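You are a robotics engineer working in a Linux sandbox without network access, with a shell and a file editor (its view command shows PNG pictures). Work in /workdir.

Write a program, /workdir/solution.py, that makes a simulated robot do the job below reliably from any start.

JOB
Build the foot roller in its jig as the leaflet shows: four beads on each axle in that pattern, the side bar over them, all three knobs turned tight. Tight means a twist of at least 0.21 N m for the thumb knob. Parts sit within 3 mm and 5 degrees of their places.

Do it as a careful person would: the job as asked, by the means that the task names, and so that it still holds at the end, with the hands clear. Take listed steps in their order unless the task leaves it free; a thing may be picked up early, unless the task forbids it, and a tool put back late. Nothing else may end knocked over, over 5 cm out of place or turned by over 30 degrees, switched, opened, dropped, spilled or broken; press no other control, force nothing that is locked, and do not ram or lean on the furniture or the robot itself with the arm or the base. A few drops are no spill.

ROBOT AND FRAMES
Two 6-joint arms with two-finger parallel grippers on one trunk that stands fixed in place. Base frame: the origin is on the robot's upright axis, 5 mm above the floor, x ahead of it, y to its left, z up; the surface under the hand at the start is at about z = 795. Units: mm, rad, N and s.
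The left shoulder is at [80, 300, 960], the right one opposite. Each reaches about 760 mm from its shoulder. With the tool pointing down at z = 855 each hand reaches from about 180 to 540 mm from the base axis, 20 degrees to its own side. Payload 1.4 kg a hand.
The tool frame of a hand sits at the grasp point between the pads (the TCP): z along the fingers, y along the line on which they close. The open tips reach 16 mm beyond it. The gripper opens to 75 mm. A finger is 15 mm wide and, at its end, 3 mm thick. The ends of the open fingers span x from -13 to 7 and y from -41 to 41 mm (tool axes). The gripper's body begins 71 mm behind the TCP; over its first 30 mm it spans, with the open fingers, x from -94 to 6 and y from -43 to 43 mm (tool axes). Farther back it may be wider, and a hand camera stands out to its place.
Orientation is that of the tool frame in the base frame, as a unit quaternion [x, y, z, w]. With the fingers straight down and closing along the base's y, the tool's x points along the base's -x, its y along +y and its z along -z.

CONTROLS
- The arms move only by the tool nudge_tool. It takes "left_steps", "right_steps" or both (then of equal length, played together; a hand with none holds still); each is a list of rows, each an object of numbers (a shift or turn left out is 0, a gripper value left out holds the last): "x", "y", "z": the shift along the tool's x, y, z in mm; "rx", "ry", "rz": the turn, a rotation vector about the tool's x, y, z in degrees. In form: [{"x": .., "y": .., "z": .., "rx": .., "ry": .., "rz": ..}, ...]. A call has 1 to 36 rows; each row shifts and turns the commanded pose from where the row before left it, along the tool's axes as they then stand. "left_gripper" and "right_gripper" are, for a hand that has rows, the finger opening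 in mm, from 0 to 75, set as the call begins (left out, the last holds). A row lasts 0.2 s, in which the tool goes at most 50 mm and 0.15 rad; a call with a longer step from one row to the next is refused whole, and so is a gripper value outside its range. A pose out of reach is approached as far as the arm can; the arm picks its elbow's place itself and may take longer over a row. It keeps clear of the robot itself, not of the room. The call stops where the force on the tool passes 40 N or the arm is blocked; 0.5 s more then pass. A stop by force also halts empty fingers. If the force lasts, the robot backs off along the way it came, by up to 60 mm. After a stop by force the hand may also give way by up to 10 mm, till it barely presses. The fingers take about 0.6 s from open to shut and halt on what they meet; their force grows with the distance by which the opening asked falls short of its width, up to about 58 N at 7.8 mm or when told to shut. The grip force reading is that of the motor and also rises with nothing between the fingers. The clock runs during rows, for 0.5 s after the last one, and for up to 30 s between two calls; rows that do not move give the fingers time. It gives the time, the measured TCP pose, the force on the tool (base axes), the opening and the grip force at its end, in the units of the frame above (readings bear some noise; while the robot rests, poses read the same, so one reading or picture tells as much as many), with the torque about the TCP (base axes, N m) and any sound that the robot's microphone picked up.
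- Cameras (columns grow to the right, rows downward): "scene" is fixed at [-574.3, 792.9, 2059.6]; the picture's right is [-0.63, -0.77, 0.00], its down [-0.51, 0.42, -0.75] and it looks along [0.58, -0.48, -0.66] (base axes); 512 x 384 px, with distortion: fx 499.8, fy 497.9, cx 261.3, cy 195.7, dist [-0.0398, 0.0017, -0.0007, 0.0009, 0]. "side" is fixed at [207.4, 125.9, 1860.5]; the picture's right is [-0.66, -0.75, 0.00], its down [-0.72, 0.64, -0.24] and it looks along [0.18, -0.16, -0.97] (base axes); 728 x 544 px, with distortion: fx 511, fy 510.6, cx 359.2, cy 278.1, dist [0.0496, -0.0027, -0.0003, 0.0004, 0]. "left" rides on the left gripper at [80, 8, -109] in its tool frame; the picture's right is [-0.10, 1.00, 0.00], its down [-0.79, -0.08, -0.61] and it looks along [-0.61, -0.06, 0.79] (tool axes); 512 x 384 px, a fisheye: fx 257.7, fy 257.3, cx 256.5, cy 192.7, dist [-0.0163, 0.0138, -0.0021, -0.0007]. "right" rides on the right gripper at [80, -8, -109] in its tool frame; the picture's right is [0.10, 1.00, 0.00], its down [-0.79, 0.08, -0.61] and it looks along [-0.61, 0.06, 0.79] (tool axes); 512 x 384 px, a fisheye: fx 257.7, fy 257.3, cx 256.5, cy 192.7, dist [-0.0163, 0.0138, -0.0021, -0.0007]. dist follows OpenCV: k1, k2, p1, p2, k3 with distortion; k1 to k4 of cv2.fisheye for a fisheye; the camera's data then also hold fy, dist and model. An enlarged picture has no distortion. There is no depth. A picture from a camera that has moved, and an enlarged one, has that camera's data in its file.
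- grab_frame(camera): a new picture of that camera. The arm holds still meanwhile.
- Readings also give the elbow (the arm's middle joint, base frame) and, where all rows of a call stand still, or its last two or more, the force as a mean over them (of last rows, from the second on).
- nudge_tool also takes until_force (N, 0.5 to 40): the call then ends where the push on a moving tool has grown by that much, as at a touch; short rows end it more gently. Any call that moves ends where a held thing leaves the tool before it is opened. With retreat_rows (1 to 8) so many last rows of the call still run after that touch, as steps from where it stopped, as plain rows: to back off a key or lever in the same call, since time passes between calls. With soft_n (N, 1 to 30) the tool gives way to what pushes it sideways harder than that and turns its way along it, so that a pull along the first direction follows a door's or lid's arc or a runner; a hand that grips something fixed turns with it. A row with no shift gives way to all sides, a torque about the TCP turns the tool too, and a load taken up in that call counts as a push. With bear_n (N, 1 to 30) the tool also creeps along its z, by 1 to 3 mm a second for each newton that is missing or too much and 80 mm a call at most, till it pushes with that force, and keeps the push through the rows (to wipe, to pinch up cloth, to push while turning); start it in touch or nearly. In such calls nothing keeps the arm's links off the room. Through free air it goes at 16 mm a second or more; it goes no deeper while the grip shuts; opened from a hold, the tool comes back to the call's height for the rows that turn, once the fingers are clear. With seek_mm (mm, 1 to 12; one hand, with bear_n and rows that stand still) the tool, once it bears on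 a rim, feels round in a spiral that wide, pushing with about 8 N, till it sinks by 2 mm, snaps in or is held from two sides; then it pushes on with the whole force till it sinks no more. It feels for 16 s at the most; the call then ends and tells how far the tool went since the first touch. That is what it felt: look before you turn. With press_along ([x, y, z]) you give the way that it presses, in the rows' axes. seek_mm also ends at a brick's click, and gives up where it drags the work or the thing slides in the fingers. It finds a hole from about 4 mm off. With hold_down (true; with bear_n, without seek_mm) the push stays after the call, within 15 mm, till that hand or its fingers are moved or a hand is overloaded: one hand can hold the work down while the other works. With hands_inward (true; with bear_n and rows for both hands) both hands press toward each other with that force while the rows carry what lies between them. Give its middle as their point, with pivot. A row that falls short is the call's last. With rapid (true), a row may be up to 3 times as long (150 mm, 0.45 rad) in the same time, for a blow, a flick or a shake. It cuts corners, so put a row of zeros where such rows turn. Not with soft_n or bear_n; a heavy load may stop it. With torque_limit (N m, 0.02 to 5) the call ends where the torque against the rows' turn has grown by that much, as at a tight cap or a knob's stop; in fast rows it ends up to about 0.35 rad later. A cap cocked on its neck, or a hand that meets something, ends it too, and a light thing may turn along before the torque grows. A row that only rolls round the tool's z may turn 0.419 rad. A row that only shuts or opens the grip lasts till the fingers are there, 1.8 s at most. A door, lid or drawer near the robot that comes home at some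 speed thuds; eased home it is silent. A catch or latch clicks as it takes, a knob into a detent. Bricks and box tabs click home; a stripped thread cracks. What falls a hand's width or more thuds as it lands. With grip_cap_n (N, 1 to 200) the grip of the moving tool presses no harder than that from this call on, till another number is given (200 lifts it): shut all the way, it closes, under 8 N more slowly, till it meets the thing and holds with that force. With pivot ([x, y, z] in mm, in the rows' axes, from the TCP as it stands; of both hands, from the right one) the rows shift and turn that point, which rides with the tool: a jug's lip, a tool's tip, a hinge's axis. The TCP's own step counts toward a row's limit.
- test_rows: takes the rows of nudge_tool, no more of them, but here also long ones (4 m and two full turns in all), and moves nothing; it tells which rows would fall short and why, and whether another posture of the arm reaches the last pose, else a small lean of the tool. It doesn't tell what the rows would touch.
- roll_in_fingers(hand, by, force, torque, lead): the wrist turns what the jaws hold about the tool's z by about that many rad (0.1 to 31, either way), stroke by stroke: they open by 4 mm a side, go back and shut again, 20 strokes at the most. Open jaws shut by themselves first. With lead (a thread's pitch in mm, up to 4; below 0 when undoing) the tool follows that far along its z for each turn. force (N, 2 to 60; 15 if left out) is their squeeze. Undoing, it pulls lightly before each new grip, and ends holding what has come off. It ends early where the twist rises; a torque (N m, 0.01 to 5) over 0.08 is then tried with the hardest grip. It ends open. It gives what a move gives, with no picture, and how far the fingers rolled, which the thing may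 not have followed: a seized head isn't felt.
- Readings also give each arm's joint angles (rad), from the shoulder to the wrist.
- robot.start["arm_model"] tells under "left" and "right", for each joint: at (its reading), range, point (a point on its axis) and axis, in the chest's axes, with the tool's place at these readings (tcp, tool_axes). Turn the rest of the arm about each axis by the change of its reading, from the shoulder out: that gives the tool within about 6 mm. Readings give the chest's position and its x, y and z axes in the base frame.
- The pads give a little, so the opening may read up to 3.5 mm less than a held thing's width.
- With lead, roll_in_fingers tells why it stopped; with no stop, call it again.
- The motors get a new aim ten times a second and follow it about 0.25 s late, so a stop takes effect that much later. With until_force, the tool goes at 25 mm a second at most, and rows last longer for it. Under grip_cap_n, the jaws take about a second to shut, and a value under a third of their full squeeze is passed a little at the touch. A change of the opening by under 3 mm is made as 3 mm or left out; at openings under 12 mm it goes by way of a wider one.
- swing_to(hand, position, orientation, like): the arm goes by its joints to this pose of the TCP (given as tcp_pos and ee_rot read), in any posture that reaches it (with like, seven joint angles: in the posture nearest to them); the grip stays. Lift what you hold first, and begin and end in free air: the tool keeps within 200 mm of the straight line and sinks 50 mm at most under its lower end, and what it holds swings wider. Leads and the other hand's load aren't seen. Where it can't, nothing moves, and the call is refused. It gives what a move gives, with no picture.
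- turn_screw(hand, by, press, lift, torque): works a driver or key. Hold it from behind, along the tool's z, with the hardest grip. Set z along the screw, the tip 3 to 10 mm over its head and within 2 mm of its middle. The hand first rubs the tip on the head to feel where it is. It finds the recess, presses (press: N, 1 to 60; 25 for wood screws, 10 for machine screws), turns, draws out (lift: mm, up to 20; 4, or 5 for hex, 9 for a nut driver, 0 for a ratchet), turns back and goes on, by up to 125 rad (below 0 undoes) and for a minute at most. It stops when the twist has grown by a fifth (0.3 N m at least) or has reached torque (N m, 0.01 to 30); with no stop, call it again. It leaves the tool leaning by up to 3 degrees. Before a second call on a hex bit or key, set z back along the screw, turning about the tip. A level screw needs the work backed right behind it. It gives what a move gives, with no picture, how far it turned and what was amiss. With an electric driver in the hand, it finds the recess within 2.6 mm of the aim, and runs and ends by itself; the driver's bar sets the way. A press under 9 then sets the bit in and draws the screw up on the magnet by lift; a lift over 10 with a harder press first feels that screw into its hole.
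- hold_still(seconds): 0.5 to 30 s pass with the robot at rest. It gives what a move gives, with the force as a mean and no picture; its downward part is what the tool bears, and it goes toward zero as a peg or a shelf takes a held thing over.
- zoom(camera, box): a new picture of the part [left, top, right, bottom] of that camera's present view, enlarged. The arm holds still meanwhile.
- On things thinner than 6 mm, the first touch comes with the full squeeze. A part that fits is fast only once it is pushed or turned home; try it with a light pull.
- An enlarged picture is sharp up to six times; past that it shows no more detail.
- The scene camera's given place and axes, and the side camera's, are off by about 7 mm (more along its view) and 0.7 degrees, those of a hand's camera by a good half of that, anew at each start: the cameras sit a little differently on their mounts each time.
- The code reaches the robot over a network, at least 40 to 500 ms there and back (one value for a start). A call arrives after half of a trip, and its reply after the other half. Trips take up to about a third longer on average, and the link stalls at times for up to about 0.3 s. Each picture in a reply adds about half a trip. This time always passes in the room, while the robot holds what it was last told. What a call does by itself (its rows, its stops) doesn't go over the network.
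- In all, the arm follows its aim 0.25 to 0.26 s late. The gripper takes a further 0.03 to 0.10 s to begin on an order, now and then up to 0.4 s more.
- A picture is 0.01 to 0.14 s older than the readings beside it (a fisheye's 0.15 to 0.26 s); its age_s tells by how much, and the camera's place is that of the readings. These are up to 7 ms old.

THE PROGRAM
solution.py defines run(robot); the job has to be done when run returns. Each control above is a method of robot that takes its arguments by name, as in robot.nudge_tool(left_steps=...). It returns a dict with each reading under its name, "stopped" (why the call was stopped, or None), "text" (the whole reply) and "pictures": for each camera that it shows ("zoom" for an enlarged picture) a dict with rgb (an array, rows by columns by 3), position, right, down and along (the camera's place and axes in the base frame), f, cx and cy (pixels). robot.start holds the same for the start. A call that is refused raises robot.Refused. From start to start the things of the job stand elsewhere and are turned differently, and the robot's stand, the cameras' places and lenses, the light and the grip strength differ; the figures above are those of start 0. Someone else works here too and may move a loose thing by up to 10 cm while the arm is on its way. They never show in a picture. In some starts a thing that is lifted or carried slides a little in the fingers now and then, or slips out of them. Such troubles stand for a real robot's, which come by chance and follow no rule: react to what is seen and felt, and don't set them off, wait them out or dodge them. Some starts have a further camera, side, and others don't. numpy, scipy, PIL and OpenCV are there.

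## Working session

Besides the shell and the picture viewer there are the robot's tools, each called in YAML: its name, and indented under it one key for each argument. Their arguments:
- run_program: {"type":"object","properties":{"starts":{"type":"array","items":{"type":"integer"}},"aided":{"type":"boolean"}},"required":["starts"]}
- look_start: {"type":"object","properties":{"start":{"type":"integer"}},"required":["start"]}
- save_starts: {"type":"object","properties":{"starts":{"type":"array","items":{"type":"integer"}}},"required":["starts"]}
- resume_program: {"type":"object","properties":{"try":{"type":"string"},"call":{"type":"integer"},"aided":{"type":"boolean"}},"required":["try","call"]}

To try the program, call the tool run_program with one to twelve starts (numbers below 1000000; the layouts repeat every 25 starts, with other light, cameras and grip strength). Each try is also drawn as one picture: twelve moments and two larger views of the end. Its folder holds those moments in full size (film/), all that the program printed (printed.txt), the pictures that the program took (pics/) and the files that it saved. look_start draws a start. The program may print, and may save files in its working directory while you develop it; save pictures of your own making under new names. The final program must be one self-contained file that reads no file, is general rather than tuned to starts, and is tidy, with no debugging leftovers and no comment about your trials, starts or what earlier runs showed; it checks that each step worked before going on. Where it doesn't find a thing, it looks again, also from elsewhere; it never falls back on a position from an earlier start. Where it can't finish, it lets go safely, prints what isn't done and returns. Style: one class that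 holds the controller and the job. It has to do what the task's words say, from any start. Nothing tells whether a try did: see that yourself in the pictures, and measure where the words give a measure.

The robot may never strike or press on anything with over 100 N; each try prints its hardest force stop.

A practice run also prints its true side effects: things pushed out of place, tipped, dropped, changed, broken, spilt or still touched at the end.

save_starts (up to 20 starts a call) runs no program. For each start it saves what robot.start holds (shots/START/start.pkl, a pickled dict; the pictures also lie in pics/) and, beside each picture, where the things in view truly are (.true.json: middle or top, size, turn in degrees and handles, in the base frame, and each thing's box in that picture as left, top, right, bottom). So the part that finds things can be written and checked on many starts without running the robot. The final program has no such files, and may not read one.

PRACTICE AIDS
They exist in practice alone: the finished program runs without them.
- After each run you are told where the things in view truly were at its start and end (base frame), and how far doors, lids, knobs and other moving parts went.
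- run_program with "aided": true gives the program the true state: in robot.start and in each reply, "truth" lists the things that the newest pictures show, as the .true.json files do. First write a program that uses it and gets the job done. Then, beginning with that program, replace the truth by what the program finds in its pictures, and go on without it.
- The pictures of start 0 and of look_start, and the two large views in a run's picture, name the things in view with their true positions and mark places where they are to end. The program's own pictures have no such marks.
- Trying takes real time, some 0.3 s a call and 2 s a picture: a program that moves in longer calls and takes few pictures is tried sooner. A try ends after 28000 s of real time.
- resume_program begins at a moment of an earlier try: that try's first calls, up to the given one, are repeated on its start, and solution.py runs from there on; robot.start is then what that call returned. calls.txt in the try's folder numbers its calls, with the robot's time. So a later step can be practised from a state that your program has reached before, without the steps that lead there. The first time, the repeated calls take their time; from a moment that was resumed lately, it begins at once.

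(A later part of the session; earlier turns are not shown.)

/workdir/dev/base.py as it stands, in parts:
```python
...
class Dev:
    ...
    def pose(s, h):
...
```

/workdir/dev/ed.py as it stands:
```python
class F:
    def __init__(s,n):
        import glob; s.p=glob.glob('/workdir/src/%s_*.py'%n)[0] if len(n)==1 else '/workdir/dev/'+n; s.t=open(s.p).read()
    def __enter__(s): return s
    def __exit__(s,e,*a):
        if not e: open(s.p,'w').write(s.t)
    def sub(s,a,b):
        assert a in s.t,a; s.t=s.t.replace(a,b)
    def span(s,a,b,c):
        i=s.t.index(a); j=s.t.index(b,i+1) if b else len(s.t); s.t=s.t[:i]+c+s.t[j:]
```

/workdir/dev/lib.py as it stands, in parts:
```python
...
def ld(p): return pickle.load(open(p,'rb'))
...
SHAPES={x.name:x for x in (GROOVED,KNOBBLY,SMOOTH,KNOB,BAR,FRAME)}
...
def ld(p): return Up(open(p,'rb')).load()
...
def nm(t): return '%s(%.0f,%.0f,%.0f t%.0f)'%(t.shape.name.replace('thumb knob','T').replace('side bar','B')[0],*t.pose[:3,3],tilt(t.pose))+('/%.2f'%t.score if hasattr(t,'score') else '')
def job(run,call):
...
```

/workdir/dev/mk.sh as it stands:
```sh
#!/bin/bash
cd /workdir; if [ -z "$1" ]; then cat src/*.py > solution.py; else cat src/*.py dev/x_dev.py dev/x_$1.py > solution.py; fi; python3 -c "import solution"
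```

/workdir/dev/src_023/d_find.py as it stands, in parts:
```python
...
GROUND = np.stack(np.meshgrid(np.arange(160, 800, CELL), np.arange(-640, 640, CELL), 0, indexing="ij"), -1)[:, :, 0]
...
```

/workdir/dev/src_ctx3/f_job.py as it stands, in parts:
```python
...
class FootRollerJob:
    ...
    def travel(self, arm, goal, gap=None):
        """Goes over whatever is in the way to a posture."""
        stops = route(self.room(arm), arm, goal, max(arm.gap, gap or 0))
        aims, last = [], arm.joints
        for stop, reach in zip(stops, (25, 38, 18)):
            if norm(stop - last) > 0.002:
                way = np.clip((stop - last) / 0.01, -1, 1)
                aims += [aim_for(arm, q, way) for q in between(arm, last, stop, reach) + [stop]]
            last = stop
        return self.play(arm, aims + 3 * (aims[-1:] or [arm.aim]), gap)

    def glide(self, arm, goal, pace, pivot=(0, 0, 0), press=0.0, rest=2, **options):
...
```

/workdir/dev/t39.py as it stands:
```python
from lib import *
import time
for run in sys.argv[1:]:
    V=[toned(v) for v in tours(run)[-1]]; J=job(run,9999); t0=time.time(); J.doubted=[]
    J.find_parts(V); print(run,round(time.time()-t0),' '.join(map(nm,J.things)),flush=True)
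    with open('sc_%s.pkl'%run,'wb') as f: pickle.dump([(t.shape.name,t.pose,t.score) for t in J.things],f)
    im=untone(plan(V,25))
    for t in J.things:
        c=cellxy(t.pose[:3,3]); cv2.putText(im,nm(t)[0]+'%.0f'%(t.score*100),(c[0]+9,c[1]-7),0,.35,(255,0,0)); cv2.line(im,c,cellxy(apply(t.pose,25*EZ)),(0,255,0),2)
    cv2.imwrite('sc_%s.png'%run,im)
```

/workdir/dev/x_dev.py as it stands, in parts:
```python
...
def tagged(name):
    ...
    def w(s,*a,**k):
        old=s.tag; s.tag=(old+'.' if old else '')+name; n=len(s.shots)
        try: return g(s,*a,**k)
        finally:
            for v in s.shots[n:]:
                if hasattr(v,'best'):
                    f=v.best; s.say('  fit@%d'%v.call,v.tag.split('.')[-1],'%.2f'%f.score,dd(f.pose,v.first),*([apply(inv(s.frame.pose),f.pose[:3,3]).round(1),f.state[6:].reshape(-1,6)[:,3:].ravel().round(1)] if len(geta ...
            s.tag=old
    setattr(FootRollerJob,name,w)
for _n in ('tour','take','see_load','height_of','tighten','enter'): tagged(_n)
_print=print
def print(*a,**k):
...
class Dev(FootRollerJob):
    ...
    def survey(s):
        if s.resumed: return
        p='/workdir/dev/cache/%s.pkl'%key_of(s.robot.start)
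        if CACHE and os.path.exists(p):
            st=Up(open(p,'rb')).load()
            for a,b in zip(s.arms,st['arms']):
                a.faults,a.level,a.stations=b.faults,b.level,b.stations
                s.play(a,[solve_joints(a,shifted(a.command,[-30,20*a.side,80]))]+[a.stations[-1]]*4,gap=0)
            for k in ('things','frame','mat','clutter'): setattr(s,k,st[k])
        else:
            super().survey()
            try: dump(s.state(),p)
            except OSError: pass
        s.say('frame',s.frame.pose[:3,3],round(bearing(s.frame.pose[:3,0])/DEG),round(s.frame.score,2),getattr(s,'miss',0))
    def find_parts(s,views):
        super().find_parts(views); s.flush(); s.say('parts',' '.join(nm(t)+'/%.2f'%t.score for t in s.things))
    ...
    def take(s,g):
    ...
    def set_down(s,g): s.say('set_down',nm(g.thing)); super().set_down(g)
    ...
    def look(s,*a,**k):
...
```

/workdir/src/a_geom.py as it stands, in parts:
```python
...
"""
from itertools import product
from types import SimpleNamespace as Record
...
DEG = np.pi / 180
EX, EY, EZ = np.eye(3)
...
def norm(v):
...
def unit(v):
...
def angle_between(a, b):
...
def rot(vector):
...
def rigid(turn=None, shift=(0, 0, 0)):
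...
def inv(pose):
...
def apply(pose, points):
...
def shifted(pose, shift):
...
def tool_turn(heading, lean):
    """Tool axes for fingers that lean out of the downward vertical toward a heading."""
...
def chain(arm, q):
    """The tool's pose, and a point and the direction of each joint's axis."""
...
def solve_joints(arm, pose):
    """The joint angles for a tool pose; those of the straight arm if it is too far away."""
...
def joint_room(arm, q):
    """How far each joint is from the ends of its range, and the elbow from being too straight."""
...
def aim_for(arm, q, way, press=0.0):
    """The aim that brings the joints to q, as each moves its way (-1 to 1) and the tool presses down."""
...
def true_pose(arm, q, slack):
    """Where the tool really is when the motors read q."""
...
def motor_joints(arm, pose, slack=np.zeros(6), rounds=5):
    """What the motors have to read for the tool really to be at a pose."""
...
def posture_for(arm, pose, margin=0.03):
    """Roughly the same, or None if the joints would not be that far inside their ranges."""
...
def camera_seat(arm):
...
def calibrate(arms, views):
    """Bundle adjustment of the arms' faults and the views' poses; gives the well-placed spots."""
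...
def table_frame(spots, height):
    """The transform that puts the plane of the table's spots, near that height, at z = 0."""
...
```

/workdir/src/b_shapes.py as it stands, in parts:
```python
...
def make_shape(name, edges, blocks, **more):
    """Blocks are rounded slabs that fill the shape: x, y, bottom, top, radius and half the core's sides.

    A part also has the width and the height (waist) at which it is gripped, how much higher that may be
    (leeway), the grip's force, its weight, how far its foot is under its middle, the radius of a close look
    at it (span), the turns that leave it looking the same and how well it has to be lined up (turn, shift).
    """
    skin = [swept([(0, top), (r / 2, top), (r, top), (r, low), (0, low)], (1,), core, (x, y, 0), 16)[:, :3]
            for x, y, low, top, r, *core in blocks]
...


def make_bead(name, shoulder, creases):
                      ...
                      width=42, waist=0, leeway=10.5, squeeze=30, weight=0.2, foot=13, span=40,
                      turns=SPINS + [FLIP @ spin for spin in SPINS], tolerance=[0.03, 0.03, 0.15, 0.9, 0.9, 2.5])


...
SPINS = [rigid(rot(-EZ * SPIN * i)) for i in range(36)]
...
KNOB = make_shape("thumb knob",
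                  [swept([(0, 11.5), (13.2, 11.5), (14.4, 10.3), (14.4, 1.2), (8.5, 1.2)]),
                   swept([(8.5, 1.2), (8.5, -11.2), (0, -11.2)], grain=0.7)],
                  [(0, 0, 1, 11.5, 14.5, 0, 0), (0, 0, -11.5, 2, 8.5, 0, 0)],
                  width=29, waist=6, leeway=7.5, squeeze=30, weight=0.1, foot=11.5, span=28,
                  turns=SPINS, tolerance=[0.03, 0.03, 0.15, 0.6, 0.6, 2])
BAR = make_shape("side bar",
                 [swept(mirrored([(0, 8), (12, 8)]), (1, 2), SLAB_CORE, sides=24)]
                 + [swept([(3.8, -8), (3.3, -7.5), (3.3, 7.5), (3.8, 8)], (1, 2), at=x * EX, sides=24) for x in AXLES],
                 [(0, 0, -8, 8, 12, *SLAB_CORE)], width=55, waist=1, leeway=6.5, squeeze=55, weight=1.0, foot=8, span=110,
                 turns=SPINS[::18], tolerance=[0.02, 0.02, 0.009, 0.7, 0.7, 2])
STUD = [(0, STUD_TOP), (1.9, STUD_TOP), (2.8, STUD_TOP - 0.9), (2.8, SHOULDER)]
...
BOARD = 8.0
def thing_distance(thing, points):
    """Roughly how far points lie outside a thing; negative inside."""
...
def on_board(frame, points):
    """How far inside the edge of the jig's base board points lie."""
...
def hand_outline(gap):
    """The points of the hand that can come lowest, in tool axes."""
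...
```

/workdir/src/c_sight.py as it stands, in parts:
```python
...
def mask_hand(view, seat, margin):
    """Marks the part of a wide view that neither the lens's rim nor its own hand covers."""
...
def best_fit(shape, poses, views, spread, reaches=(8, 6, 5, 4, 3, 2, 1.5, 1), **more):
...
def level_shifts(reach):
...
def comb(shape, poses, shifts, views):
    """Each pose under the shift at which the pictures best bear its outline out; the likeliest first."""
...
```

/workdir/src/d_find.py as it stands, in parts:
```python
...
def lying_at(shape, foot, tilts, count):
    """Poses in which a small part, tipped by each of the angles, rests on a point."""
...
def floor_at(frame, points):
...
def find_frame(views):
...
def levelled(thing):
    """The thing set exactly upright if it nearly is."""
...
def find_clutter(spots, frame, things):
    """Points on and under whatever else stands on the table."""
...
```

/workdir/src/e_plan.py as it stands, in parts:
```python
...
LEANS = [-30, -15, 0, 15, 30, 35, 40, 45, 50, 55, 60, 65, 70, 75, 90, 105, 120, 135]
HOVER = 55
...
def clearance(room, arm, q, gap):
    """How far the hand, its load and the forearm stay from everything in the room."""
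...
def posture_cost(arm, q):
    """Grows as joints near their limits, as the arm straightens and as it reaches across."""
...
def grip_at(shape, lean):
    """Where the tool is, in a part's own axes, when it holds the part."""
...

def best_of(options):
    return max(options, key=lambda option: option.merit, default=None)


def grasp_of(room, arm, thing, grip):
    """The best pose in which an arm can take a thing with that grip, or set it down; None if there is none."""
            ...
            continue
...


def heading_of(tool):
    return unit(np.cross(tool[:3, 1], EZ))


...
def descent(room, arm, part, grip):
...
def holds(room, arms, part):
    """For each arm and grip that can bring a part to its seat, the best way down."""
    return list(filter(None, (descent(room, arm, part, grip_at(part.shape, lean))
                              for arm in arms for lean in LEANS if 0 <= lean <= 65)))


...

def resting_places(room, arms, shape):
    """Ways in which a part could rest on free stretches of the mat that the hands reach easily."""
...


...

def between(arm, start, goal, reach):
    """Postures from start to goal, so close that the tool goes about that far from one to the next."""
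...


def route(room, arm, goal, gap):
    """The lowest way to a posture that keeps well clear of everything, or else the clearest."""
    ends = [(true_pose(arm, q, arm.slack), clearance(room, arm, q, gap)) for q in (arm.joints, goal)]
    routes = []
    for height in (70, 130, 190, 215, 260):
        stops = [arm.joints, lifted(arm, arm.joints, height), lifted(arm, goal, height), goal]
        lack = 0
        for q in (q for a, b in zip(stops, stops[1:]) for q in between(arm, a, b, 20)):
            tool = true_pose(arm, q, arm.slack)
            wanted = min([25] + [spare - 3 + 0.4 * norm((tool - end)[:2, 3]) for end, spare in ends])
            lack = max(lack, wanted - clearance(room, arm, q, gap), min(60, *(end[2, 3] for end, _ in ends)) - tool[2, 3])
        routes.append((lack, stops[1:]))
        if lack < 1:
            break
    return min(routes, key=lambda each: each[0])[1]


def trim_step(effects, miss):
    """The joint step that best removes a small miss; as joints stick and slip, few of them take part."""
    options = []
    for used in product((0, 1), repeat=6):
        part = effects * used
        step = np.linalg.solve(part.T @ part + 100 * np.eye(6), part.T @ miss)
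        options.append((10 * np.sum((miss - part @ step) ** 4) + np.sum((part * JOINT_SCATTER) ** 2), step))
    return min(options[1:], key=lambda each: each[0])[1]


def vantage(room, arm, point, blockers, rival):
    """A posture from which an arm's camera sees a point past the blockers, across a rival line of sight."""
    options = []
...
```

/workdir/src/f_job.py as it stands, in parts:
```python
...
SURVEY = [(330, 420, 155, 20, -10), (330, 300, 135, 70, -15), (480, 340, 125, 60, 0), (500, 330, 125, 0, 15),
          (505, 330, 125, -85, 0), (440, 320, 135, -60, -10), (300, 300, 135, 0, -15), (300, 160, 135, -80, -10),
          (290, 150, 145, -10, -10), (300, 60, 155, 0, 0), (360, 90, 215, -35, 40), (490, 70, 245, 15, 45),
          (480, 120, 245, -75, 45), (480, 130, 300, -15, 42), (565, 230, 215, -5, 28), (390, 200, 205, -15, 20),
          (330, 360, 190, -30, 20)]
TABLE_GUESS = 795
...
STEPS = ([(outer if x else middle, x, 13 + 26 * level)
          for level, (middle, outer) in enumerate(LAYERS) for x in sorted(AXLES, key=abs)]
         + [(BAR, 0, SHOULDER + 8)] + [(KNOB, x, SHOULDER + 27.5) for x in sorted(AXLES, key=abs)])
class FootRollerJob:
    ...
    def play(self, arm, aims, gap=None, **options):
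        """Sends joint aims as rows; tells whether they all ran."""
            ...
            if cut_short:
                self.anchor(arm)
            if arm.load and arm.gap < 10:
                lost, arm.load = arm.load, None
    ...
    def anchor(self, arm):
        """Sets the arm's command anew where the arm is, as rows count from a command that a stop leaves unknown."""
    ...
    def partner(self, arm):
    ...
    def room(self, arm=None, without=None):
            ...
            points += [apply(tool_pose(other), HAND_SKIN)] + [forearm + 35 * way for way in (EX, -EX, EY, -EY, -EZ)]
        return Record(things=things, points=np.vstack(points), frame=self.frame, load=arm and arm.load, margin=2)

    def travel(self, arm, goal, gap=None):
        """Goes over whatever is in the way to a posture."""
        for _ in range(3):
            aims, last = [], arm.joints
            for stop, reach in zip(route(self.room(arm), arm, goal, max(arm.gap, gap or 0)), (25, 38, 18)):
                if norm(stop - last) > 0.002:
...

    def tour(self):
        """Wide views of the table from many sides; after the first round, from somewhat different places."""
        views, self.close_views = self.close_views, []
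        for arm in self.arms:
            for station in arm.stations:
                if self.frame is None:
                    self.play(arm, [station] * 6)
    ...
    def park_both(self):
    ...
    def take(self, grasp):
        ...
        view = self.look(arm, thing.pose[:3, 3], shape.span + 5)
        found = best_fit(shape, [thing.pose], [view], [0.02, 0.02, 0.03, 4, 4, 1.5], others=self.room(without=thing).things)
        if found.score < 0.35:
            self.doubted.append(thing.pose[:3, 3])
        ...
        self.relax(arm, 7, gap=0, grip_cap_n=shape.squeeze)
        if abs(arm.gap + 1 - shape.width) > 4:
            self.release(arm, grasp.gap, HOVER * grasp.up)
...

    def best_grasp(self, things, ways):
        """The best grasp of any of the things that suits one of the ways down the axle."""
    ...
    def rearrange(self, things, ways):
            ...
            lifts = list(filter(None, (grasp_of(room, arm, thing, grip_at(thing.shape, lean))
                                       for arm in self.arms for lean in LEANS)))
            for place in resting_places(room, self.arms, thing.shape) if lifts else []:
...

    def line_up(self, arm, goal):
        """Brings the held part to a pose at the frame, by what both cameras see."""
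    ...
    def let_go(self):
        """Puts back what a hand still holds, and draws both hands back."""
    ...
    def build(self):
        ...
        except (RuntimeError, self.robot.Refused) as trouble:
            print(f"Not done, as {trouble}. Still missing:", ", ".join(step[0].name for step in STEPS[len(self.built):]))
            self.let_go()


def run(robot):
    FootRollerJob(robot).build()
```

View /workdir/v/a.png

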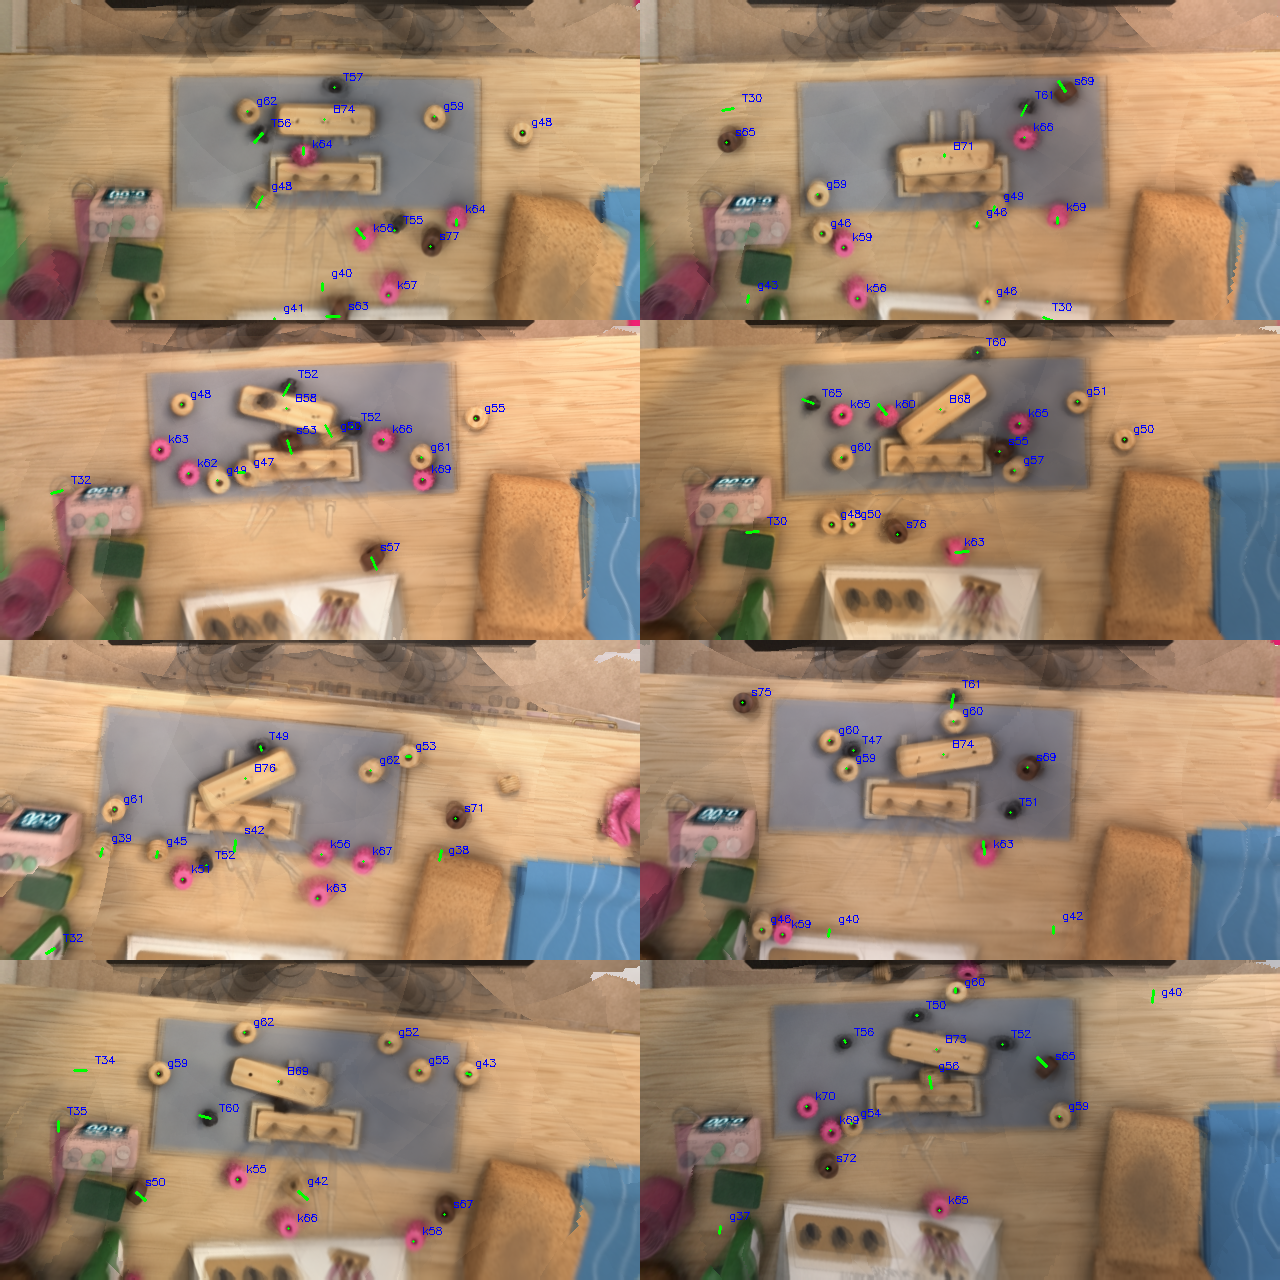

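```bash
cd /workdir/dev && export OMP_NUM_THREADS=1 && cat > e.py <<'E'
from ed import F
with F('c') as f:
    f.sub('''    return [shifted(poses[i], shifts[scores[i].argmax()]) for i in np.argsort(-scores.max(axis=1) / counts)]
''','''    best = scores.max(axis=1) / counts
    return [shifted(poses[i], shifts[scores[i].argmax()]) for i in np.argsort(-best)[:4] if best[i] > 0.2]
''')
    f.sub('"""Each pose under the shift at which the pictures best bear its outline out; the likeliest first."""','"""The few poses, each under its best shift, whose outlines the pictures bear out at all."""')
with F('d') as f:
    f.sub('GROUND + 150 * frame.pose[:3, 1]) > -190','GROUND + 230 * frame.pose[:3, 1]) > -270')
    f.sub('for lift in (16, np.inf):','for lift in (8, 8, 8, np.inf):')
    f.sub('axis=0) < 8, 2] += lift','axis=0) < 7, 2] += lift')
    f.sub('            finds.append(finder(views, starts[:4], known))\n','            if starts:\n                finds.append(finder(views, starts, known))\n')
    f.sub('lowest < 28','lowest < 38')
E
python3 e.py; (python3 t39.py 027_start13 027_start17 > o1.txt &  python3 t39.py 027_start16  027_start21  > o2.txt; wait); cat o1.txt o2.txt; grep -c set_down ../runs/023_*/log.txt
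```

```text
027_start13 131 k(478,206,20 t0)/0.69 k(399,126,22 t0)/0.66 k(420,-320,20 t0)/0.63 k(467,-263,21 t0)/0.62 g(435,202,20 t0)/0.61 B(336,-68,24 t0)/0.58 s(635,103,21 t88)/0.57 g(356,312,12 t0)/0.55 s(402,-64,28 t88)/0.54 T(375,64,20 t0)/0.52 T(289,-61,23 t84)/0.52 g(392,23,29 t89)/0.50 g(481,-205,21 t0)/0.49 g(328,-276,21 t0)/0.48 T(312,-115,43 t0)/0.48 g(465,-151,27 t28)/0.47
027_start17 62 s(285,-436,12 t0)/0.75 B(390,-32,24 t0)/0.74 s(416,135,22 t0)/0.69 k(589,49,21 t93)/0.63 T(270,-13,15 t93)/0.61 g(322,-12,22 t0)/0.60 g(362,-260,22 t0)/0.60 g(417,-227,22 t0)/0.59 k(748,-356,14 t0)/0.59 T(506,101,20 t179)/0.51 T(381,-213,20 t178)/0.47 g(740,-397,14 t0)/0.46 g(738,-261,17 t36)/0.40 g(279,68,17 t71)/0.38 k(648,-615,17 t28)/0.35
027_start16 103 B(437,-150,28 t0)/0.76 s(518,271,13 t0)/0.71 k(603,87,21 t0)/0.67 k(676,-5,12 t0)/0.63 g(421,102,22 t0)/0.62 g(498,-412,22 t0)/0.61 k(589,3,21 t0)/0.56 g(393,173,17 t18)/0.53 T(611,-227,11 t0)/0.52 k(639,-275,14 t0)/0.51 T(374,-118,24 t165)/0.49 g(583,-326,21 t28)/0.45 g(447,379,21 t90)/0.45 g(577,-436,14 t38)/0.39 s(561,-161,23 t116)/0.34 T(778,-530,16 t131)/0.32
027_start21 112 B(403,-83,24 t0)/0.69 s(668,249,13 t0)/0.67 k(697,-64,12 t0)/0.66 g(304,-152,22 t0)/0.62 T(478,-219,21 t66)/0.60 g(387,-323,22 t0)/0.59 k(723,188,12 t0)/0.58 k(599,-165,12 t0)/0.55 g(380,199,23 t0)/0.55 g(325,139,22 t0)/0.52 s(625,-368,20 t89)/0.50 g(387,293,19 t20)/0.43 g(622,-43,21 t91)/0.42 T(478,-516,21 t131)/0.31 k(630,-579,16 t33)/0.31 T(575,-504,23 t87)/0.30
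../runs/023_start1/log.txt:0
../runs/023_start12/log.txt:0
../runs/023_start2/log.txt:0
../runs/023_start22/log.txt:1
../runs/023_start23/log.txt:0
../runs/023_start3/log.txt:0
../runs/023_start4/log.txt:0
../runs/023_start5/log.txt:1
../runs/023_start6/log.txt:0
../runs/023_start7/log.txt:1
../runs/023_start8/log.txt:0
../runs/023_start9/log.txt:1
```

```bash
cd /workdir/dev && export OMP_NUM_THREADS=1 && cat > e.py <<'E'
from ed import F
with F('b') as f:
    f.sub('leeway=7.5','leeway=9.5')
    f.sub('''the turns that leave it looking the same and how well it has to be lined up (turn, shift).''','''the turns that leave it looking the same, how well it has to be lined up (turn, shift)
    and the tilts, in degrees, at which it can be put down.''')
    f.sub('0.9, 0.9, 2.5])','0.9, 0.9, 2.5],\n                      tilts=(0, 30, 90))')
    f.sub('0.6, 0.6, 2])','0.6, 0.6, 2], tilts=(0, 15, 70, 100))')
    f.sub('0.7, 0.7, 2])','0.7, 0.7, 2], tilts=(0,))')
with F('e') as f:
    f.span('LEANS =','HOVER =','LEANS = (0, 15, 30, 35, 40, 45, 50, 55, 60, 65)\n')
    f.span('def best_of(','def best_of(','') if 0 else None
    f.sub('def best_of(','''def all_grips(shape):
    """Grips across the width at any lean and, for a small part, the one across its two ends."""
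    reach = 180 if shape is KNOB else 90
    grips = [grip_at(shape, lean) for lean in range(-reach, reach, 10)]
    return grips if shape is BAR else grips + [rigid(rot(EX * np.pi / 2), 5 * EY)]


def best_of(''')
    f.span('def grasp_of(','def heading_of(','''def grasp_of(room, arm, thing, grip, tight=False):
    """The best pose in which an arm can take a thing with that grip, or set it down; None if there is none.

    In a tight place the fingers open less, grip higher up and may brush what is beside the thing.
    """
    shape, options = thing.shape, []
    width = shape.width if abs(grip[2, 1]) < 0.7 else 2 * shape.foot
    gap, least_rise, margin = (width + 9, 4, -1) if tight else (width + 14, 0, 2)
    for tool in thing.pose @ np.array(shape.turns) @ grip:
        if tool[2, 2] > -0.2 or abs(tool[2, 1]) > 0.55:
            continue
        up, tips = unit(EZ - tool[2, 1] * tool[:3, 1]), apply(tool, hand_outline(gap)[:8])
        rise = max(np.max(floor_at(room.frame, tips) + 3.5 - tips[:, 2]) / up[2], least_rise)
        tool, spare = shifted(tool, rise * up), 12
        for height in (0, 20, HOVER):
            q = posture_for(arm, shifted(tool, height * up)) if rise < shape.leeway else None
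            spare = -9 if q is None else min(spare, clearance(room, arm, q, gap))
            if spare < margin:
                break
        else:
            options.append(Record(arm=arm, thing=thing, grip=grip, tool=tool, up=up, width=width, gap=gap,
                                  merit=spare - 0.7 * rise - 8 * abs(tool[2, 1]) - posture_cost(arm, q)))
    return best_of(options)


''')
    f.sub('for lean in LEANS if 0 <= lean <= 65)))','for lean in LEANS)))')
    f.span('def resting_places(','def between(','''def free_spots(room, arm, count):
    """Spots on the board that are far from everything and in easy reach."""
    spots = GROUND[::20, ::20][on_board(room.frame, GROUND[::20, ::20]) > 40] + BOARD * EZ
    free = np.minimum(norm(spots[:, None, :2] - room.points[::5, :2]).min(axis=1), 80)
    return spots[np.argsort(0.15 * abs(norm((spots - arm.base)[:, :2]) - 380) - free)[:count]]


def moves(room, arms, thing, ways, tight):
    """Ways to put a thing down elsewhere; best where it stands upright and can be taken in one of the ways."""
    shape, options = thing.shape, []
    lifts = [list(filter(None, (grasp_of(room, arm, thing, grip, tight) for grip in all_grips(shape)))) for arm in arms]
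    for tilt in shape.tilts:
        for own in filter(None, lifts):
            for spot in free_spots(room, own[0].arm, 30 if shape is BAR else 4):
                for rest, spin in product(lying_at(shape, spot, [tilt], 8), SPINS[:18 if shape is BAR else 1:3]):
                    place = Record(shape=shape, pose=rest @ spin)
                    if thing_distance(place, room.points).min() > 12:
                        options += moves_to(room, place, own, ways)
        if any(move.helps for move in options):
            break
    return options


def moves_to(room, place, lifts, ways):
    pairs = [(lift, drop) for lift in lifts if (drop := grasp_of(room, lift.arm, place, lift.grip))]
    rest = place.pose
    if 0.85 < rest[2, 2] < 0.99:
        rest = rigid(shift=(*rest[:2, 3], BOARD + place.shape.foot))
    onward = [grasp.merit + way.merit for way in ways
              if pairs and (grasp := grasp_of(room, way.arm, Record(shape=place.shape, pose=rest), way.grip))]
    gain = max(onward, default=-100) + 20 * rest[2, 2]
    return [Record(lift=lift, drop=drop, helps=bool(onward or not ways), merit=2 * lift.merit + drop.merit + gain)
            for lift, drop in pairs]


''')
    f.span('def route(','def trim_step(','''def route(room, arm, goal, gap):
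    """Postures that lead to a goal: well clear of everything, no higher than need be and without tipping the load."""
    direct = [arm.joints] + between(arm, arm.joints, goal, 25)
    poses = [chain(arm, q)[0] for q in direct]
    ends = [(poses[i], clearance(room, arm, direct[i], gap)) for i in (0, -1)]
    levels = [end[2, 3] for end, _ in ends]
    heights = np.unique(np.r_[levels, np.arange(min(levels), 340 - arm.level[2, 3], 25)])
    places, postures, costs = [], [], []
    for i, (pose, upright) in enumerate(zip(poses, unit(np.linspace(poses[0][2, :3], poses[-1][2, :3], len(poses))))):
        tipped = pose[:3, :3] @ upright
        turn = rot(unit(np.cross(tipped, EZ)) * angle_between(tipped, EZ)) @ pose[:3, :3]
        wanted = min([25] + [spare - 3 + 0.4 * norm((pose - end)[:2, 3]) for end, spare in ends])
        for j, height in enumerate(heights):
            q = solve_joints(arm, rigid(turn, (*pose[:2, 3], height)))
            places.append((i, j))
            postures.append(np.clip(q, *arm.limits.T))
            costs.append(max(wanted - clearance(room, arm, postures[-1], gap), 0) ** 2 / 10
                         + 10 * max(0.03 - joint_room(arm, q).min(), 0) + (height - heights[0]) / 5000 + 0.001)
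    places, postures = np.array(places), np.array(postures)
    links = (norm(places[:, None] - places) < 1.5) * (norm(postures[:, None] - postures) + costs)
    first, last = np.searchsorted(heights, levels) + [0, len(places) - len(heights)]
    onward = sparse.csgraph.dijkstra(links, indices=last, return_predecessors=True)[1]
    path = [first]
    while path[-1] != last:
        path.append(onward[path[-1]])
    return postures[path[1:]]


''')
with F('f') as f:
    f.sub(', load=arm and arm.load, margin=2)',', load=arm and arm.load)')
    f.span('            aims, last = [], arm.joints\n            for stop, reach','                self.anchor(arm)\n                return','''            stops = route(self.room(arm), arm, goal, max(arm.gap, gap or 0))
            path, way, aims = [arm.joints], np.zeros(6), []
            for i, stop in enumerate(stops):
                path += between(arm, path[-1], stop, 40 if i < len(stops) - 3 else 18)
            for last, q in zip(path, path[1:]):
                way = np.clip(way + (q - last) / 0.01, -1, 1)
                aims.append(aim_for(arm, q, way))
            if self.play(arm, aims + 3 * aims[-1:], gap):
''')
    f.sub('''        found = best_fit(shape, [thing.pose], [view], [0.02, 0.02, 0.03, 4, 4, 1.5], others=self.room(without=thing).things)
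        if found.score < 0.35:''','''        found = best_fit(shape, [thing.pose] + comb(shape, [thing.pose], level_shifts(16), [view]), [view],
                         [0.02, 0.02, 0.03, 4, 4, 1.5], others=self.room(without=thing).things)
        if found.score < 0.35 or norm((found.pose - thing.pose)[:3, 3]) > 12:''')
    f.sub('abs(arm.gap + 1 - shape.width)','abs(arm.gap + 1 - grasp.width)')
    f.span('    def best_grasp(','    def line_up(','''    def best_grasp(self, things, ways, tight):
        """The best grasp of any of the things that suits one of the ways down the axle."""
        options = []
        for thing in things:
            room = self.room(without=thing)
            for way in ways:
                if grasp := grasp_of(room, way.arm, thing, way.grip, tight):
                    grasp.merit += way.merit
                    options.append(grasp)
        return best_of(options)

    def next_move(self, shape, ways):
        """A lift that suits one of the ways; or else a lift and a drop that free such a part, or move a neighbour."""
        stock = [thing for thing in self.things if thing.shape is shape]
        crowd = [thing for thing in self.things for each in stock
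                 if thing is not each and thing_distance(each, apply(thing.pose, thing.shape.skin)).min() < 45]
        for tight in (False, True):
            if grasp := self.best_grasp(stock, ways, tight):
                return Record(lift=grasp, drop=None)
            for things, aims in ((stock, ways), (crowd, [])):
                if move := best_of(move for thing in things
                                   for move in moves(self.room(without=thing), self.arms, thing, aims, tight)):
                    return move
        raise LookupError(f"no {shape.name} is seen where a hand can take it")

    def fetch(self, part):
        """Picks up a part so that it can go on its seat; gives the arm that holds it."""
        ways = holds(self.room(), self.arms, part)
        if not ways:
            raise RuntimeError(f"no hand reaches the seat of the {part.shape.name}")
        for _ in range(6):
            move = self.next_move(part.shape, ways)
            self.take(move.lift)
            if not move.drop:
                return move.lift.arm
            self.set_down(move.drop)
            if move.drop.thing.pose[2, 2] < 0.99:
                self.find_parts(self.tour())
        raise LookupError(f"the {part.shape.name} doesn't come to lie as it is needed")

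''')
    f.sub('''        views, self.close_views = self.close_views, []
''','''        views, self.close_views = self.close_views, []
        if self.frame:
            self.park_both()
''')
with F('x_dev.py') as f:
    f.sub("'frame','mat','clutter'","'frame','clutter'")
E
python3 e.py; python3 --version; cat > t43.py <<'E'
from lib import *
import time
rng=np.random.default_rng(int(sys.argv[1]))
runs=['023_start%d'%s for s in (2,3,4,7,22,23)]
for n in range(int(sys.argv[2])):
    run=runs[rng.integers(6)]
    cks=sorted(int(f.split('ck_')[1][:-4]) for f in glob.glob(f'/workdir/runs/{run}/ck_*.pkl')); k=rng.choice([1,4,7,10,11,13,14,15])
    J=job(run,cks[k]); shape,x,z=STEPS[k]; part=Record(shape=shape,pose=J.frame.pose@rigid(shift=(x,0,z)))
    J.built=[Record(shape=s,pose=J.frame.pose@rigid(shift=(x,0,z))) for s,x,z in STEPS[:k]]
    ways=holds(J.room(),J.arms,part); rest=[t for t in J.things if t.shape is not shape]; org=[t for t in J.things if t.shape is shape]
    for m in range(5):
        while 1:
            o=org[rng.integers(len(org))].pose[:3,3]; f=rng.uniform()**2
            p=(o*(1-f)+f*part.pose[:3,3]+rng.normal(0,45,3))*[1,1,0]; p[2]=floor_at(J.frame,p)
            ti=rng.choice([0,65,90,180] if shape is KNOB else [0,90,90])
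            t=Record(shape=shape,pose=lying_at(shape,p,[ti],36)[rng.integers(36 if ti%180 else 1)]); J.things=rest
            d=thing_distance(t,J.room().points).min()
            if d>0 and on_board(J.frame,p+230*J.frame.pose[:3,1])>-270: break
        J.things=rest+[t]; t0=time.time(); s=nm(t)+' d%.0f '%d+str(apply(inv(J.frame.pose),p)[:2].round())
        for it in range(4):
            try: mv=J.next_move(shape,ways)
            except LookupError: s+=' FAIL %s %d ax %s'%(run,k,t.pose[:3,2]); break
            g=mv.lift; s+=' | %s w%d g%d m%.0f'%(nm(g.thing)[0],g.width,g.gap-g.width,g.merit)
            if not mv.drop: break
            q=mv.drop.thing; s+=' ->t%.0f %s'%(tilt(q.pose),'' if mv.helps else 'nohelp')
            if .85<q.pose[2,2]<.99: q.pose=rigid(shift=(*q.pose[:2,3],BOARD+q.shape.foot))
            J.things=[x for x in J.things if x is not g.thing]+[q]
        print(s,'%.0fs'%(time.time()-t0),flush=True)
E
(timeout 500 python3 t43.py 0 8 > o1.txt 2>&1 & timeout 500 python3 t43.py 1 8 > o2.txt 2>&1; wait); cat o1.txt o2.txt
```

```text
Python 3.13.15
T(385,-51,20 t65) d40 [ -4. 187.] | T w29 g14 m4 0s
T(460,9,22 t90) d1 [ 51. 108.] | T w29 g14 m-1 ->t0  | T w29 g14 m7 3s
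T(363,81,20 t180) d101 [129. 200.] | T w29 g14 m6 ->t100  | T w29 g14 m4 8s
T(395,38,21 t65) d32 [ 84. 171.] | T w29 g14 m-1 0s
T(435,33,22 t90) d19 [ 76. 131.] | T w29 g14 m9 ->t70  | T w29 g14 m4 7s
g(625,-104,21 t90) d90 [-181. -158.] | g w42 g14 m11 ->t0  | g w42 g14 m8 2s
g(387,-275,21 t90) d11 [-334.   91.] | g w42 g14 m0 0s
g(304,191,21 t0) d34 [137. 140.] | g w42 g14 m7 1s
g(296,-319,13 t0) d99 [-371.  185.] | g w42 g14 m7 0s
g(387,219,21 t0) d35 [159.  56.] | g w42 g14 m7 1s
g(417,-187,29 t90) d9 [-142.  165.] | g w42 g14 m6 ->t0  | g w42 g14 m8 4s
g(361,46,13 t0) d9 [ 94. 205.] | g w42 g14 m1 0s
g(354,124,13 t0) d78 [173. 206.] | g w42 g14 m4 0s
g(421,289,21 t90) d64 [333. 128.] | g w42 g14 m11 ->t0  | g w42 g14 m8 2s
g(532,-205,29 t90) d17 [-167.   52.] | g w42 g14 m-4 ->t0  | g w42 g14 m8 2s
T(332,26,12 t180) d98 [ 77. 235.] | T w29 g14 m6 ->t100  | T w29 g14 m4 8s
T(433,199,22 t90) d113 [242. 122.] | T w29 g14 m12 ->t70  | T w29 g14 m0 8s
T(492,13,22 t90) d4 [53. 76.] | T w29 g14 m-1 ->t70  | T w29 g14 m-0 3s
T(392,-29,22 t90) d29 [ 18. 179.] | T w29 g14 m-4 0s
T(480,155,20 t180) d82 [195.  78.] | T w29 g14 m6 ->t100  | T w29 g14 m4 6s
g(228,359,21 t90) d55 [309. 204.] | g w42 g14 m8 0s
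g(453,243,21 t0) d51 [178. -11.] | g w42 g14 m11 1s
g(265,372,21 t90) d63 [320. 166.] | g w42 g14 m6 0s
g(349,261,21 t0) d69 [203.  91.] | g w42 g14 m11 1s
g(248,448,13 t0) d67 [397. 179.] | g w42 g14 m11 0s
g(494,22,29 t90) d5 [61. 73.] | g w42 g14 m4 ->t0  | g w42 g14 m10 5s
g(451,266,21 t90) d58 [307.  99.] | g w42 g14 m-3 0s
g(439,-207,29 t90) d22 [-163.  145.] | g w42 g14 m-13 0s
g(397,-262,29 t90) d62 [-216.  190.] | g w42 g14 m2 0s
g(460,-215,29 t90) d26 [-173.  125.] | g w42 g14 m3 0s
T(265,241,20 t0) d91 [189. 176.] | T w29 g14 m5 1s
T(280,264,22 t90) d75 [212. 159.] | T w29 g14 m-9 0s
T(331,139,20 t0) d7 [ 83. 118.] | T w29 g14 m6 1s
T(243,279,21 t65) d64 [229. 195.] | T w29 g14 m5 0s
T(315,134,21 t65) d17 [ 79. 134.] | T w29 g14 m-11 0s
g(247,183,13 t0) d45 [242. 221.] | g w42 g14 m4 1s
g(303,160,29 t90) d44 [220. 165.] | g w42 g14 m9 0s
g(302,159,29 t90) d33 [218. 167.] | g w42 g14 m4 0s
g(362,165,29 t90) d86 [223. 107.] | g w42 g14 m6 0s
g(363,170,29 t90) d86 [228. 106.] | g w42 g14 m3 0s
g(524,123,29 t90) d47 [179.  -3.] | g w42 g14 m12 ->t0  | g w42 g14 m11 9s
g(453,227,21 t0) d131 [274.  80.] | g w42 g14 m11 1s
g(465,286,21 t90) d91 [334.  75.] | g w42 g14 m8 0s
g(538,347,21 t90) d21 [403.   9.] | g w42 g14 m8 0s
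g(467,243,29 t90) d107 [291.  68.] | g w42 g14 m12 ->t0  | g w42 g14 m11 9s
g(279,-300,21 t90) d13 [-191.  204.] | g w42 g14 m-4 0s
g(210,76,13 t0) d29 [190. 231.] | g w42 g14 m8 0s
g(275,34,29 t90) d25 [142. 171.] | g w42 g14 m-2 0s
g(267,-227,21 t90) d42 [-117.  207.] | g w42 g14 m7 0s
g(305,-259,21 t0) d12 [-153.  173.] | g w42 g14 m10 1s
g(424,-207,29 t90) d21 [-163.  160.] | g w42 g14 m-12 0s
g(551,-166,21 t0) d3 [-130.   30.] | B w55 g14 m5 ->t0  | g w42 g14 m6 2s
g(368,167,29 t90) d47 [215. 189.] | g w42 g14 m0 0s
g(344,104,21 t90) d63 [153. 217.] | g w42 g14 m-2 0s
g(480,244,29 t90) d17 [283.  71.] | g w42 g14 m12 ->t0  | g w42 g14 m8 5s
T(257,102,12 t0) d83 [162. 212.] | T w29 g14 m5 1s
T(381,-208,22 t90) d49 [-150.   91.] | T w29 g14 m4 0s
T(482,73,22 t90) d10 [131. -13.] | T w23 g14 m6 ->t70  | T w29 g14 m3 9s
T(534,41,20 t180) d11 [ 98. -64.] | T w29 g9 m-7 ->t100  | T w29 g14 m-2 4s
T(560,61,13 t65) d25 [119. -91.] | T w29 g14 m8 ->t0  | T w29 g14 m9 6s
T(318,67,21 t65) d5 [ 12. 136.] | T w29 g14 m-5 0s
T(218,111,14 t90) d41 [ 63. 232.] | T w29 g14 m5 ->t15  | T w29 g14 m8 54s
T(205,302,14 t90) d33 [254. 232.] | T w29 g14 m7 ->t70  | T w29 g14 m-0 3s
T(244,211,22 t90) d54 [161. 199.] | T w29 g14 m1 0s
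T(258,185,22 t90) d71 [134. 187.] | T w29 g14 m6 ->t15  | T w29 g14 m5 11s
T(381,-224,20 t0) d64 [-165.   91.] | T w29 g14 m9 1s
T(360,-163,22 t90) d14 [-104.  111.] | T w29 g14 m0 0s
T(285,83,20 t180) d78 [142. 184.] | T w29 g14 m6 ->t100  | T w29 g14 m4 9s
T(578,28,14 t90) d50 [  85. -108.] | T w29 g14 m-2 ->t70  | T w29 g14 m2 3s
T(381,35,20 t0) d6 [94. 89.] | T w29 g14 m8 1s
g(539,260,21 t0) d75 [295.  12.] | g w42 g14 m11 ->t0  | g w42 g14 m10 6s
g(509,-194,29 t90) d14 [-155.   73.] | g w42 g14 m3 0s
g(421,-226,29 t90) d35 [-181.  163.] | g w42 g14 m-11 0s
g(568,-174,21 t0) d12 [-139.   13.] | g w42 g14 m7 0s
g(439,280,21 t90) d105 [323. 110.] | g w42 g14 m-0 0s
T(576,86,13 t65) d42 [ 143. -107.] | T w29 g14 m12 ->t0  | T w29 g14 m9 5s
T(434,-51,20 t180) d1 [ 7. 36.] FAIL 023_start3 14 ax [ 0. -0. -1.] 3s
T(534,-42,20 t180) d23 [ 16. -64.] FAIL 023_start3 14 ax [ 0. -0. -1.] 1s
T(523,-67,20 t0) d11 [ -9. -53.] FAIL 023_start3 14 ax [0. 0. 1.] 2s
T(540,20,20 t180) d16 [ 78. -70.] | T w29 g14 m-7 ->t100 nohelp | T w29 g14 m12 ->t70  | T w29 g14 m-0 7s
```

```bash
cd /workdir/dev && export OMP_NUM_THREADS=1 && cat > t44.py <<'E'
from lib import *
import time
for run,k in (('023_start2',0),('023_start3',4),('023_start4',9),('023_start7',12),('023_start22',14)):
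    cks=sorted(int(f.split('ck_')[1][:-4]) for f in glob.glob(f'/workdir/runs/{run}/ck_*.pkl'))
    J=job(run,cks[k]); shape,x,z=STEPS[k]; part=Record(shape=shape,pose=J.frame.pose@rigid(shift=(x,0,z)))
    J.built=[Record(shape=s,pose=J.frame.pose@rigid(shift=(x,0,z))) for s,x,z in STEPS[:k]]
    ways=holds(J.room(),J.arms,part); g=J.next_move(shape,ways).lift; a=g.arm
    def go(a,q,name):
        t0=time.time(); room=J.room(a); P=route(room,a,q,g.gap); t1=time.time()-t0
        T=[true_pose(a,x,a.slack) for x in [a.joints,*P]]
        print(run,name,'%.1fs'%t1,'end %.4f'%abs(P[-1]-q).max(),'jump %.2f'%abs(np.diff(np.vstack([a.joints,P]),axis=0)).max(),' '.join('%d/%d/%d'%(t[2,3],clearance(room,a,x,g.gap),angle_between(t[2,:3],T[0][2,:3])/DEG) for t,x in zip(T,[a.joints,*P])))
        a.joints=q
    go(J.partner(a),J.partner(a).stations[-1],'park')
    go(a,motor_joints(a,shifted(g.tool,HOVER*g.up)),'hover')
    a.load=Record(shape=shape,pose=inv(g.grip)); J.things=[t for t in J.things if t is not g.thing]
    w=descent(J.room(),a,part,g.grip)
    if w: go(a,motor_joints(a,shifted(w.goal,(w.top+9)*EZ)@g.grip),'carry')
for run in ('023_start1','023_start23'):
    J=job(run,9999); J.things=[Record(shape=SHAPES[n],pose=p,score=s) for n,p,s in ld('sc_%s.pkl'%run)]; shape,x,z=STEPS[len(J.built)]
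    for sx in (x,-x):
        part=Record(shape=shape,pose=J.frame.pose@rigid(shift=(sx,0,z)))
        if min(norm((b.pose-part.pose)[:3,3]) for b in J.built)>10: break
    try: mv=J.next_move(shape,holds(J.room(),J.arms,part)); print(run,mv.lift.merit,mv.drop and nm(mv.drop.thing))
    except LookupError: print(run,'fail',apply(inv(J.frame.pose),J.things[0].pose[:3,3]))
E
python3 t44.py
```

```text
023_start2 park 0.0s end 0.0000 jump 0.03 179/60/0 177/60/0
023_start2 hover 0.1s end 0.0000 jump 0.16 183/60/0 158/60/1 133/53/3 108/44/6 108/37/8 107/33/10 107/33/12 107/42/14 106/52/16 106/44/18 106/35/20 105/34/22 80/19/24
023_start2 carry 0.2s end 0.0000 jump 0.10 80/38/0 80/35/0 80/34/0 105/52/0 130/52/0 155/34/0 180/38/0 180/34/0 205/34/0 204/34/0 204/33/0 204/29/0 179/8/0
023_start3 park 0.1s end 0.0000 jump 0.08 175/59/0 169/52/2 169/48/4 170/45/6 170/42/8 171/46/10 171/50/12 172/56/14 173/60/16 173/60/19 174/60/21 174/60/23 175/60/25 176/60/27 176/60/29 177/60/31 177/60/33 177/60/35 177/60/36 178/60/38 178/60/40
023_start3 hover 0.2s end 0.0000 jump 0.20 181/22/0 203/24/0 203/26/1 203/28/2 203/29/3 182/25/4 182/23/4 182/23/5 178/26/6 153/33/7 128/33/8 103/29/8 103/31/9 103/32/10 79/17/11
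023_start3 carry 0.1s end 0.0000 jump 0.21 79/40/0 104/45/3 129/48/6 154/48/9 179/40/12 179/27/15 204/34/18 204/30/21 203/27/25 179/8/28
023_start4 park 0.1s end 0.0000 jump 0.19 184/22/0 207/27/0 207/34/1 185/42/2 183/60/2 183/60/3 183/60/4 184/60/5 184/60/5 184/60/6 184/60/7 184/60/8 185/60/8 185/60/9 185/60/10 185/60/11 185/60/11 185/60/12 185/60/13 185/60/14 185/60/14
023_start4 hover 0.2s end 0.0000 jump 0.07 174/60/0 156/60/1 131/48/3 132/51/5 132/31/6 132/27/8 107/27/10 107/32/12 107/35/13 107/35/15 107/36/17 107/39/19 107/44/21 107/34/22 107/33/24 107/34/26 107/33/28 82/19/29
023_start4 carry 0.2s end 0.0000 jump 0.22 82/41/0 81/60/0 106/60/0 131/60/0 156/60/0 181/55/0 181/40/0 206/29/0 230/36/0 205/27/0 205/28/0 205/25/0 180/8/0
023_start7 park 0.1s end 0.0000 jump 0.16 180/23/0 202/24/1 202/34/2 182/39/3 178/45/4 179/60/5 180/60/6 180/60/7 180/60/8 181/60/10 181/60/11 182/60/12 182/60/13 182/60/14 183/60/15 183/60/16 183/60/17 183/60/19 184/60/20 184/60/21 184/60/22 184/60/23 184/60/24 184/60/25
023_start7 hover 0.4s end 0.0000 jump 0.07 203/60/0 204/60/0 204/60/1 204/60/1 204/60/2 204/60/2 204/60/3 204/60/3 204/57/4 205/54/5 205/50/5 205/47/6 205/43/6 205/43/7 205/42/7 183/37/8 158/39/8 133/34/9 108/30/10 83/23/10 83/22/11 83/22/11 83/23/12 83/22/12 83/21/13 83/19/14 83/17/14
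023_start7 carry 0.2s end 0.0000 jump 0.22 83/17/0 108/21/0 133/32/0 158/40/0 175/24/0 183/27/0 208/31/0 208/32/0 208/32/0 183/14/0 183/17/0 175/8/0
023_start22 park 0.1s end 0.0000 jump 0.09 294/60/0 294/60/1 295/60/3 289/60/5 264/60/7 239/60/9 215/54/11 190/44/13 190/50/15 190/58/17 190/60/19 189/60/20 189/60/22
023_start22 hover 0.3s end 0.0000 jump 0.19 183/7/0 186/7/0 211/15/0 211/16/0 210/20/0 210/23/0 210/27/0 210/30/0 185/26/0 182/32/0 160/39/0 135/46/0 110/46/0 110/47/0 110/40/0 85/22/0
023_start22 carry 0.2s end 0.0000 jump 0.15 85/35/0 110/47/0 135/55/0 160/40/0 183/27/0 186/28/0 211/30/0 211/30/0 211/24/0 212/26/0 187/11/0 184/8/0
023_start1 -6.084433741014235 None
023_start23 -9.550104415290779 T(400,200,24 t100)
```

```bash
cd /workdir/dev && grep -h '\] frame' ../runs/02[37]_*/log.txt | awk '{print $(NF-1), $NF}' | cut -c1-12 | tr '\n' ';'; cat > e.py <<'E'
from ed import F
with F('f') as f:
    f.span('    def tour(self):','    def find_parts(','''    def wide_view(self, arm):
        view = self.look(arm)
        mask_hand(view, camera_seat(arm), 2.5 if self.frame else 6)
        return view

    def first_tour(self, change):
        """Wide views of the table from places that are safe before anything is known."""
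        views = []
        for arm in self.arms:
            for station in arm.stations:
                self.play(arm, [station + [0.06 * change * arm.side, 0, 0, 0, 0, 0.25 * change]] * 6)
                views.append(self.wide_view(arm))
        return views

    def tour(self):
        """Wide views of the table, each time from somewhat different places."""
        views, self.close_views = self.close_views, []
        for arm in self.arms:
            self.park_both()
            for station in arm.stations:
                station = np.clip(station + self.chance.uniform(-0.06, 0.06, 6), *arm.limits.T)
                if clearance(self.room(arm), arm, station, 0) > 25:
                    self.travel(arm, station, 0)
                    views.append(self.wide_view(arm))
        return views

    def survey(self):
        """Calibrates the arms on what they see of the table, and finds the frame and the parts."""
        for arm in self.arms:
            arm.stations = [solve_joints(arm, rigid(tool_turn(heading * DEG * arm.side, lean * DEG),
                                                    [x, y * arm.side, TABLE_GUESS + z]))
                            for x, y, z, heading, lean in SURVEY]
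            self.play(arm, [solve_joints(arm, shifted(arm.command, [-30, 20 * arm.side, 80]))], gap=0)
        taken = []
        for change in (0, 1, -1):
            taken += self.first_tour(change)
            spots, miss = calibrate(self.arms, taken)
            level = table_frame(spots, TABLE_GUESS)
            views = [Record(**vars(view) | dict(pose=level @ view.pose, hands=[])) for view in taken]
            for arm, view in product(self.arms, views):
                if view.hand == arm.name:
                    mask_hand(view, camera_seat(arm), 2.5)
            frame = find_frame(views)
            if miss < 0.003 and frame and frame.score > 0.33:
                break
        else:
            raise RuntimeError("the jig with the axles isn't found")
        for arm in self.arms:
            arm.level = level
        self.frame = levelled(frame)
        self.find_parts(views)
        self.clutter = find_clutter(apply(level, spots), self.frame, self.things)

''')
    f.sub('''STEPS[len(self.built):]))
            self.let_go()
''','''STEPS[len(self.built):]))
            if self.frame:
                with suppress(RuntimeError, self.robot.Refused):
                    self.let_go()
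''')
with F('a') as f: f.sub('from itertools','from contextlib import suppress\nfrom itertools')
with F('x_dev.py') as f:
    f.sub("for _n in ('tour',","for _n in ('first_tour','tour',")
    f.sub("+name; n=len","+name.replace('first_',''); n=len")
E
python3 e.py; ./mk.sh j
```

```text
0.56 0.00095;0.56 0.00109;0.54 0.00079;0.55 0.00099;0.59 0.00092;0.56 0.00098;0.6 0.001004;0.61 0.00097;0.59 0.00092;0.61 0.00092;0.56 0.00092;0.57 0.00107;0.59 0.00097;0.55 0.00100;0.55 0.00091;0.56 0.00089;0.63 0.00091;0.6 0.000882;0.57 0.00094;0.57 0.00087;
```

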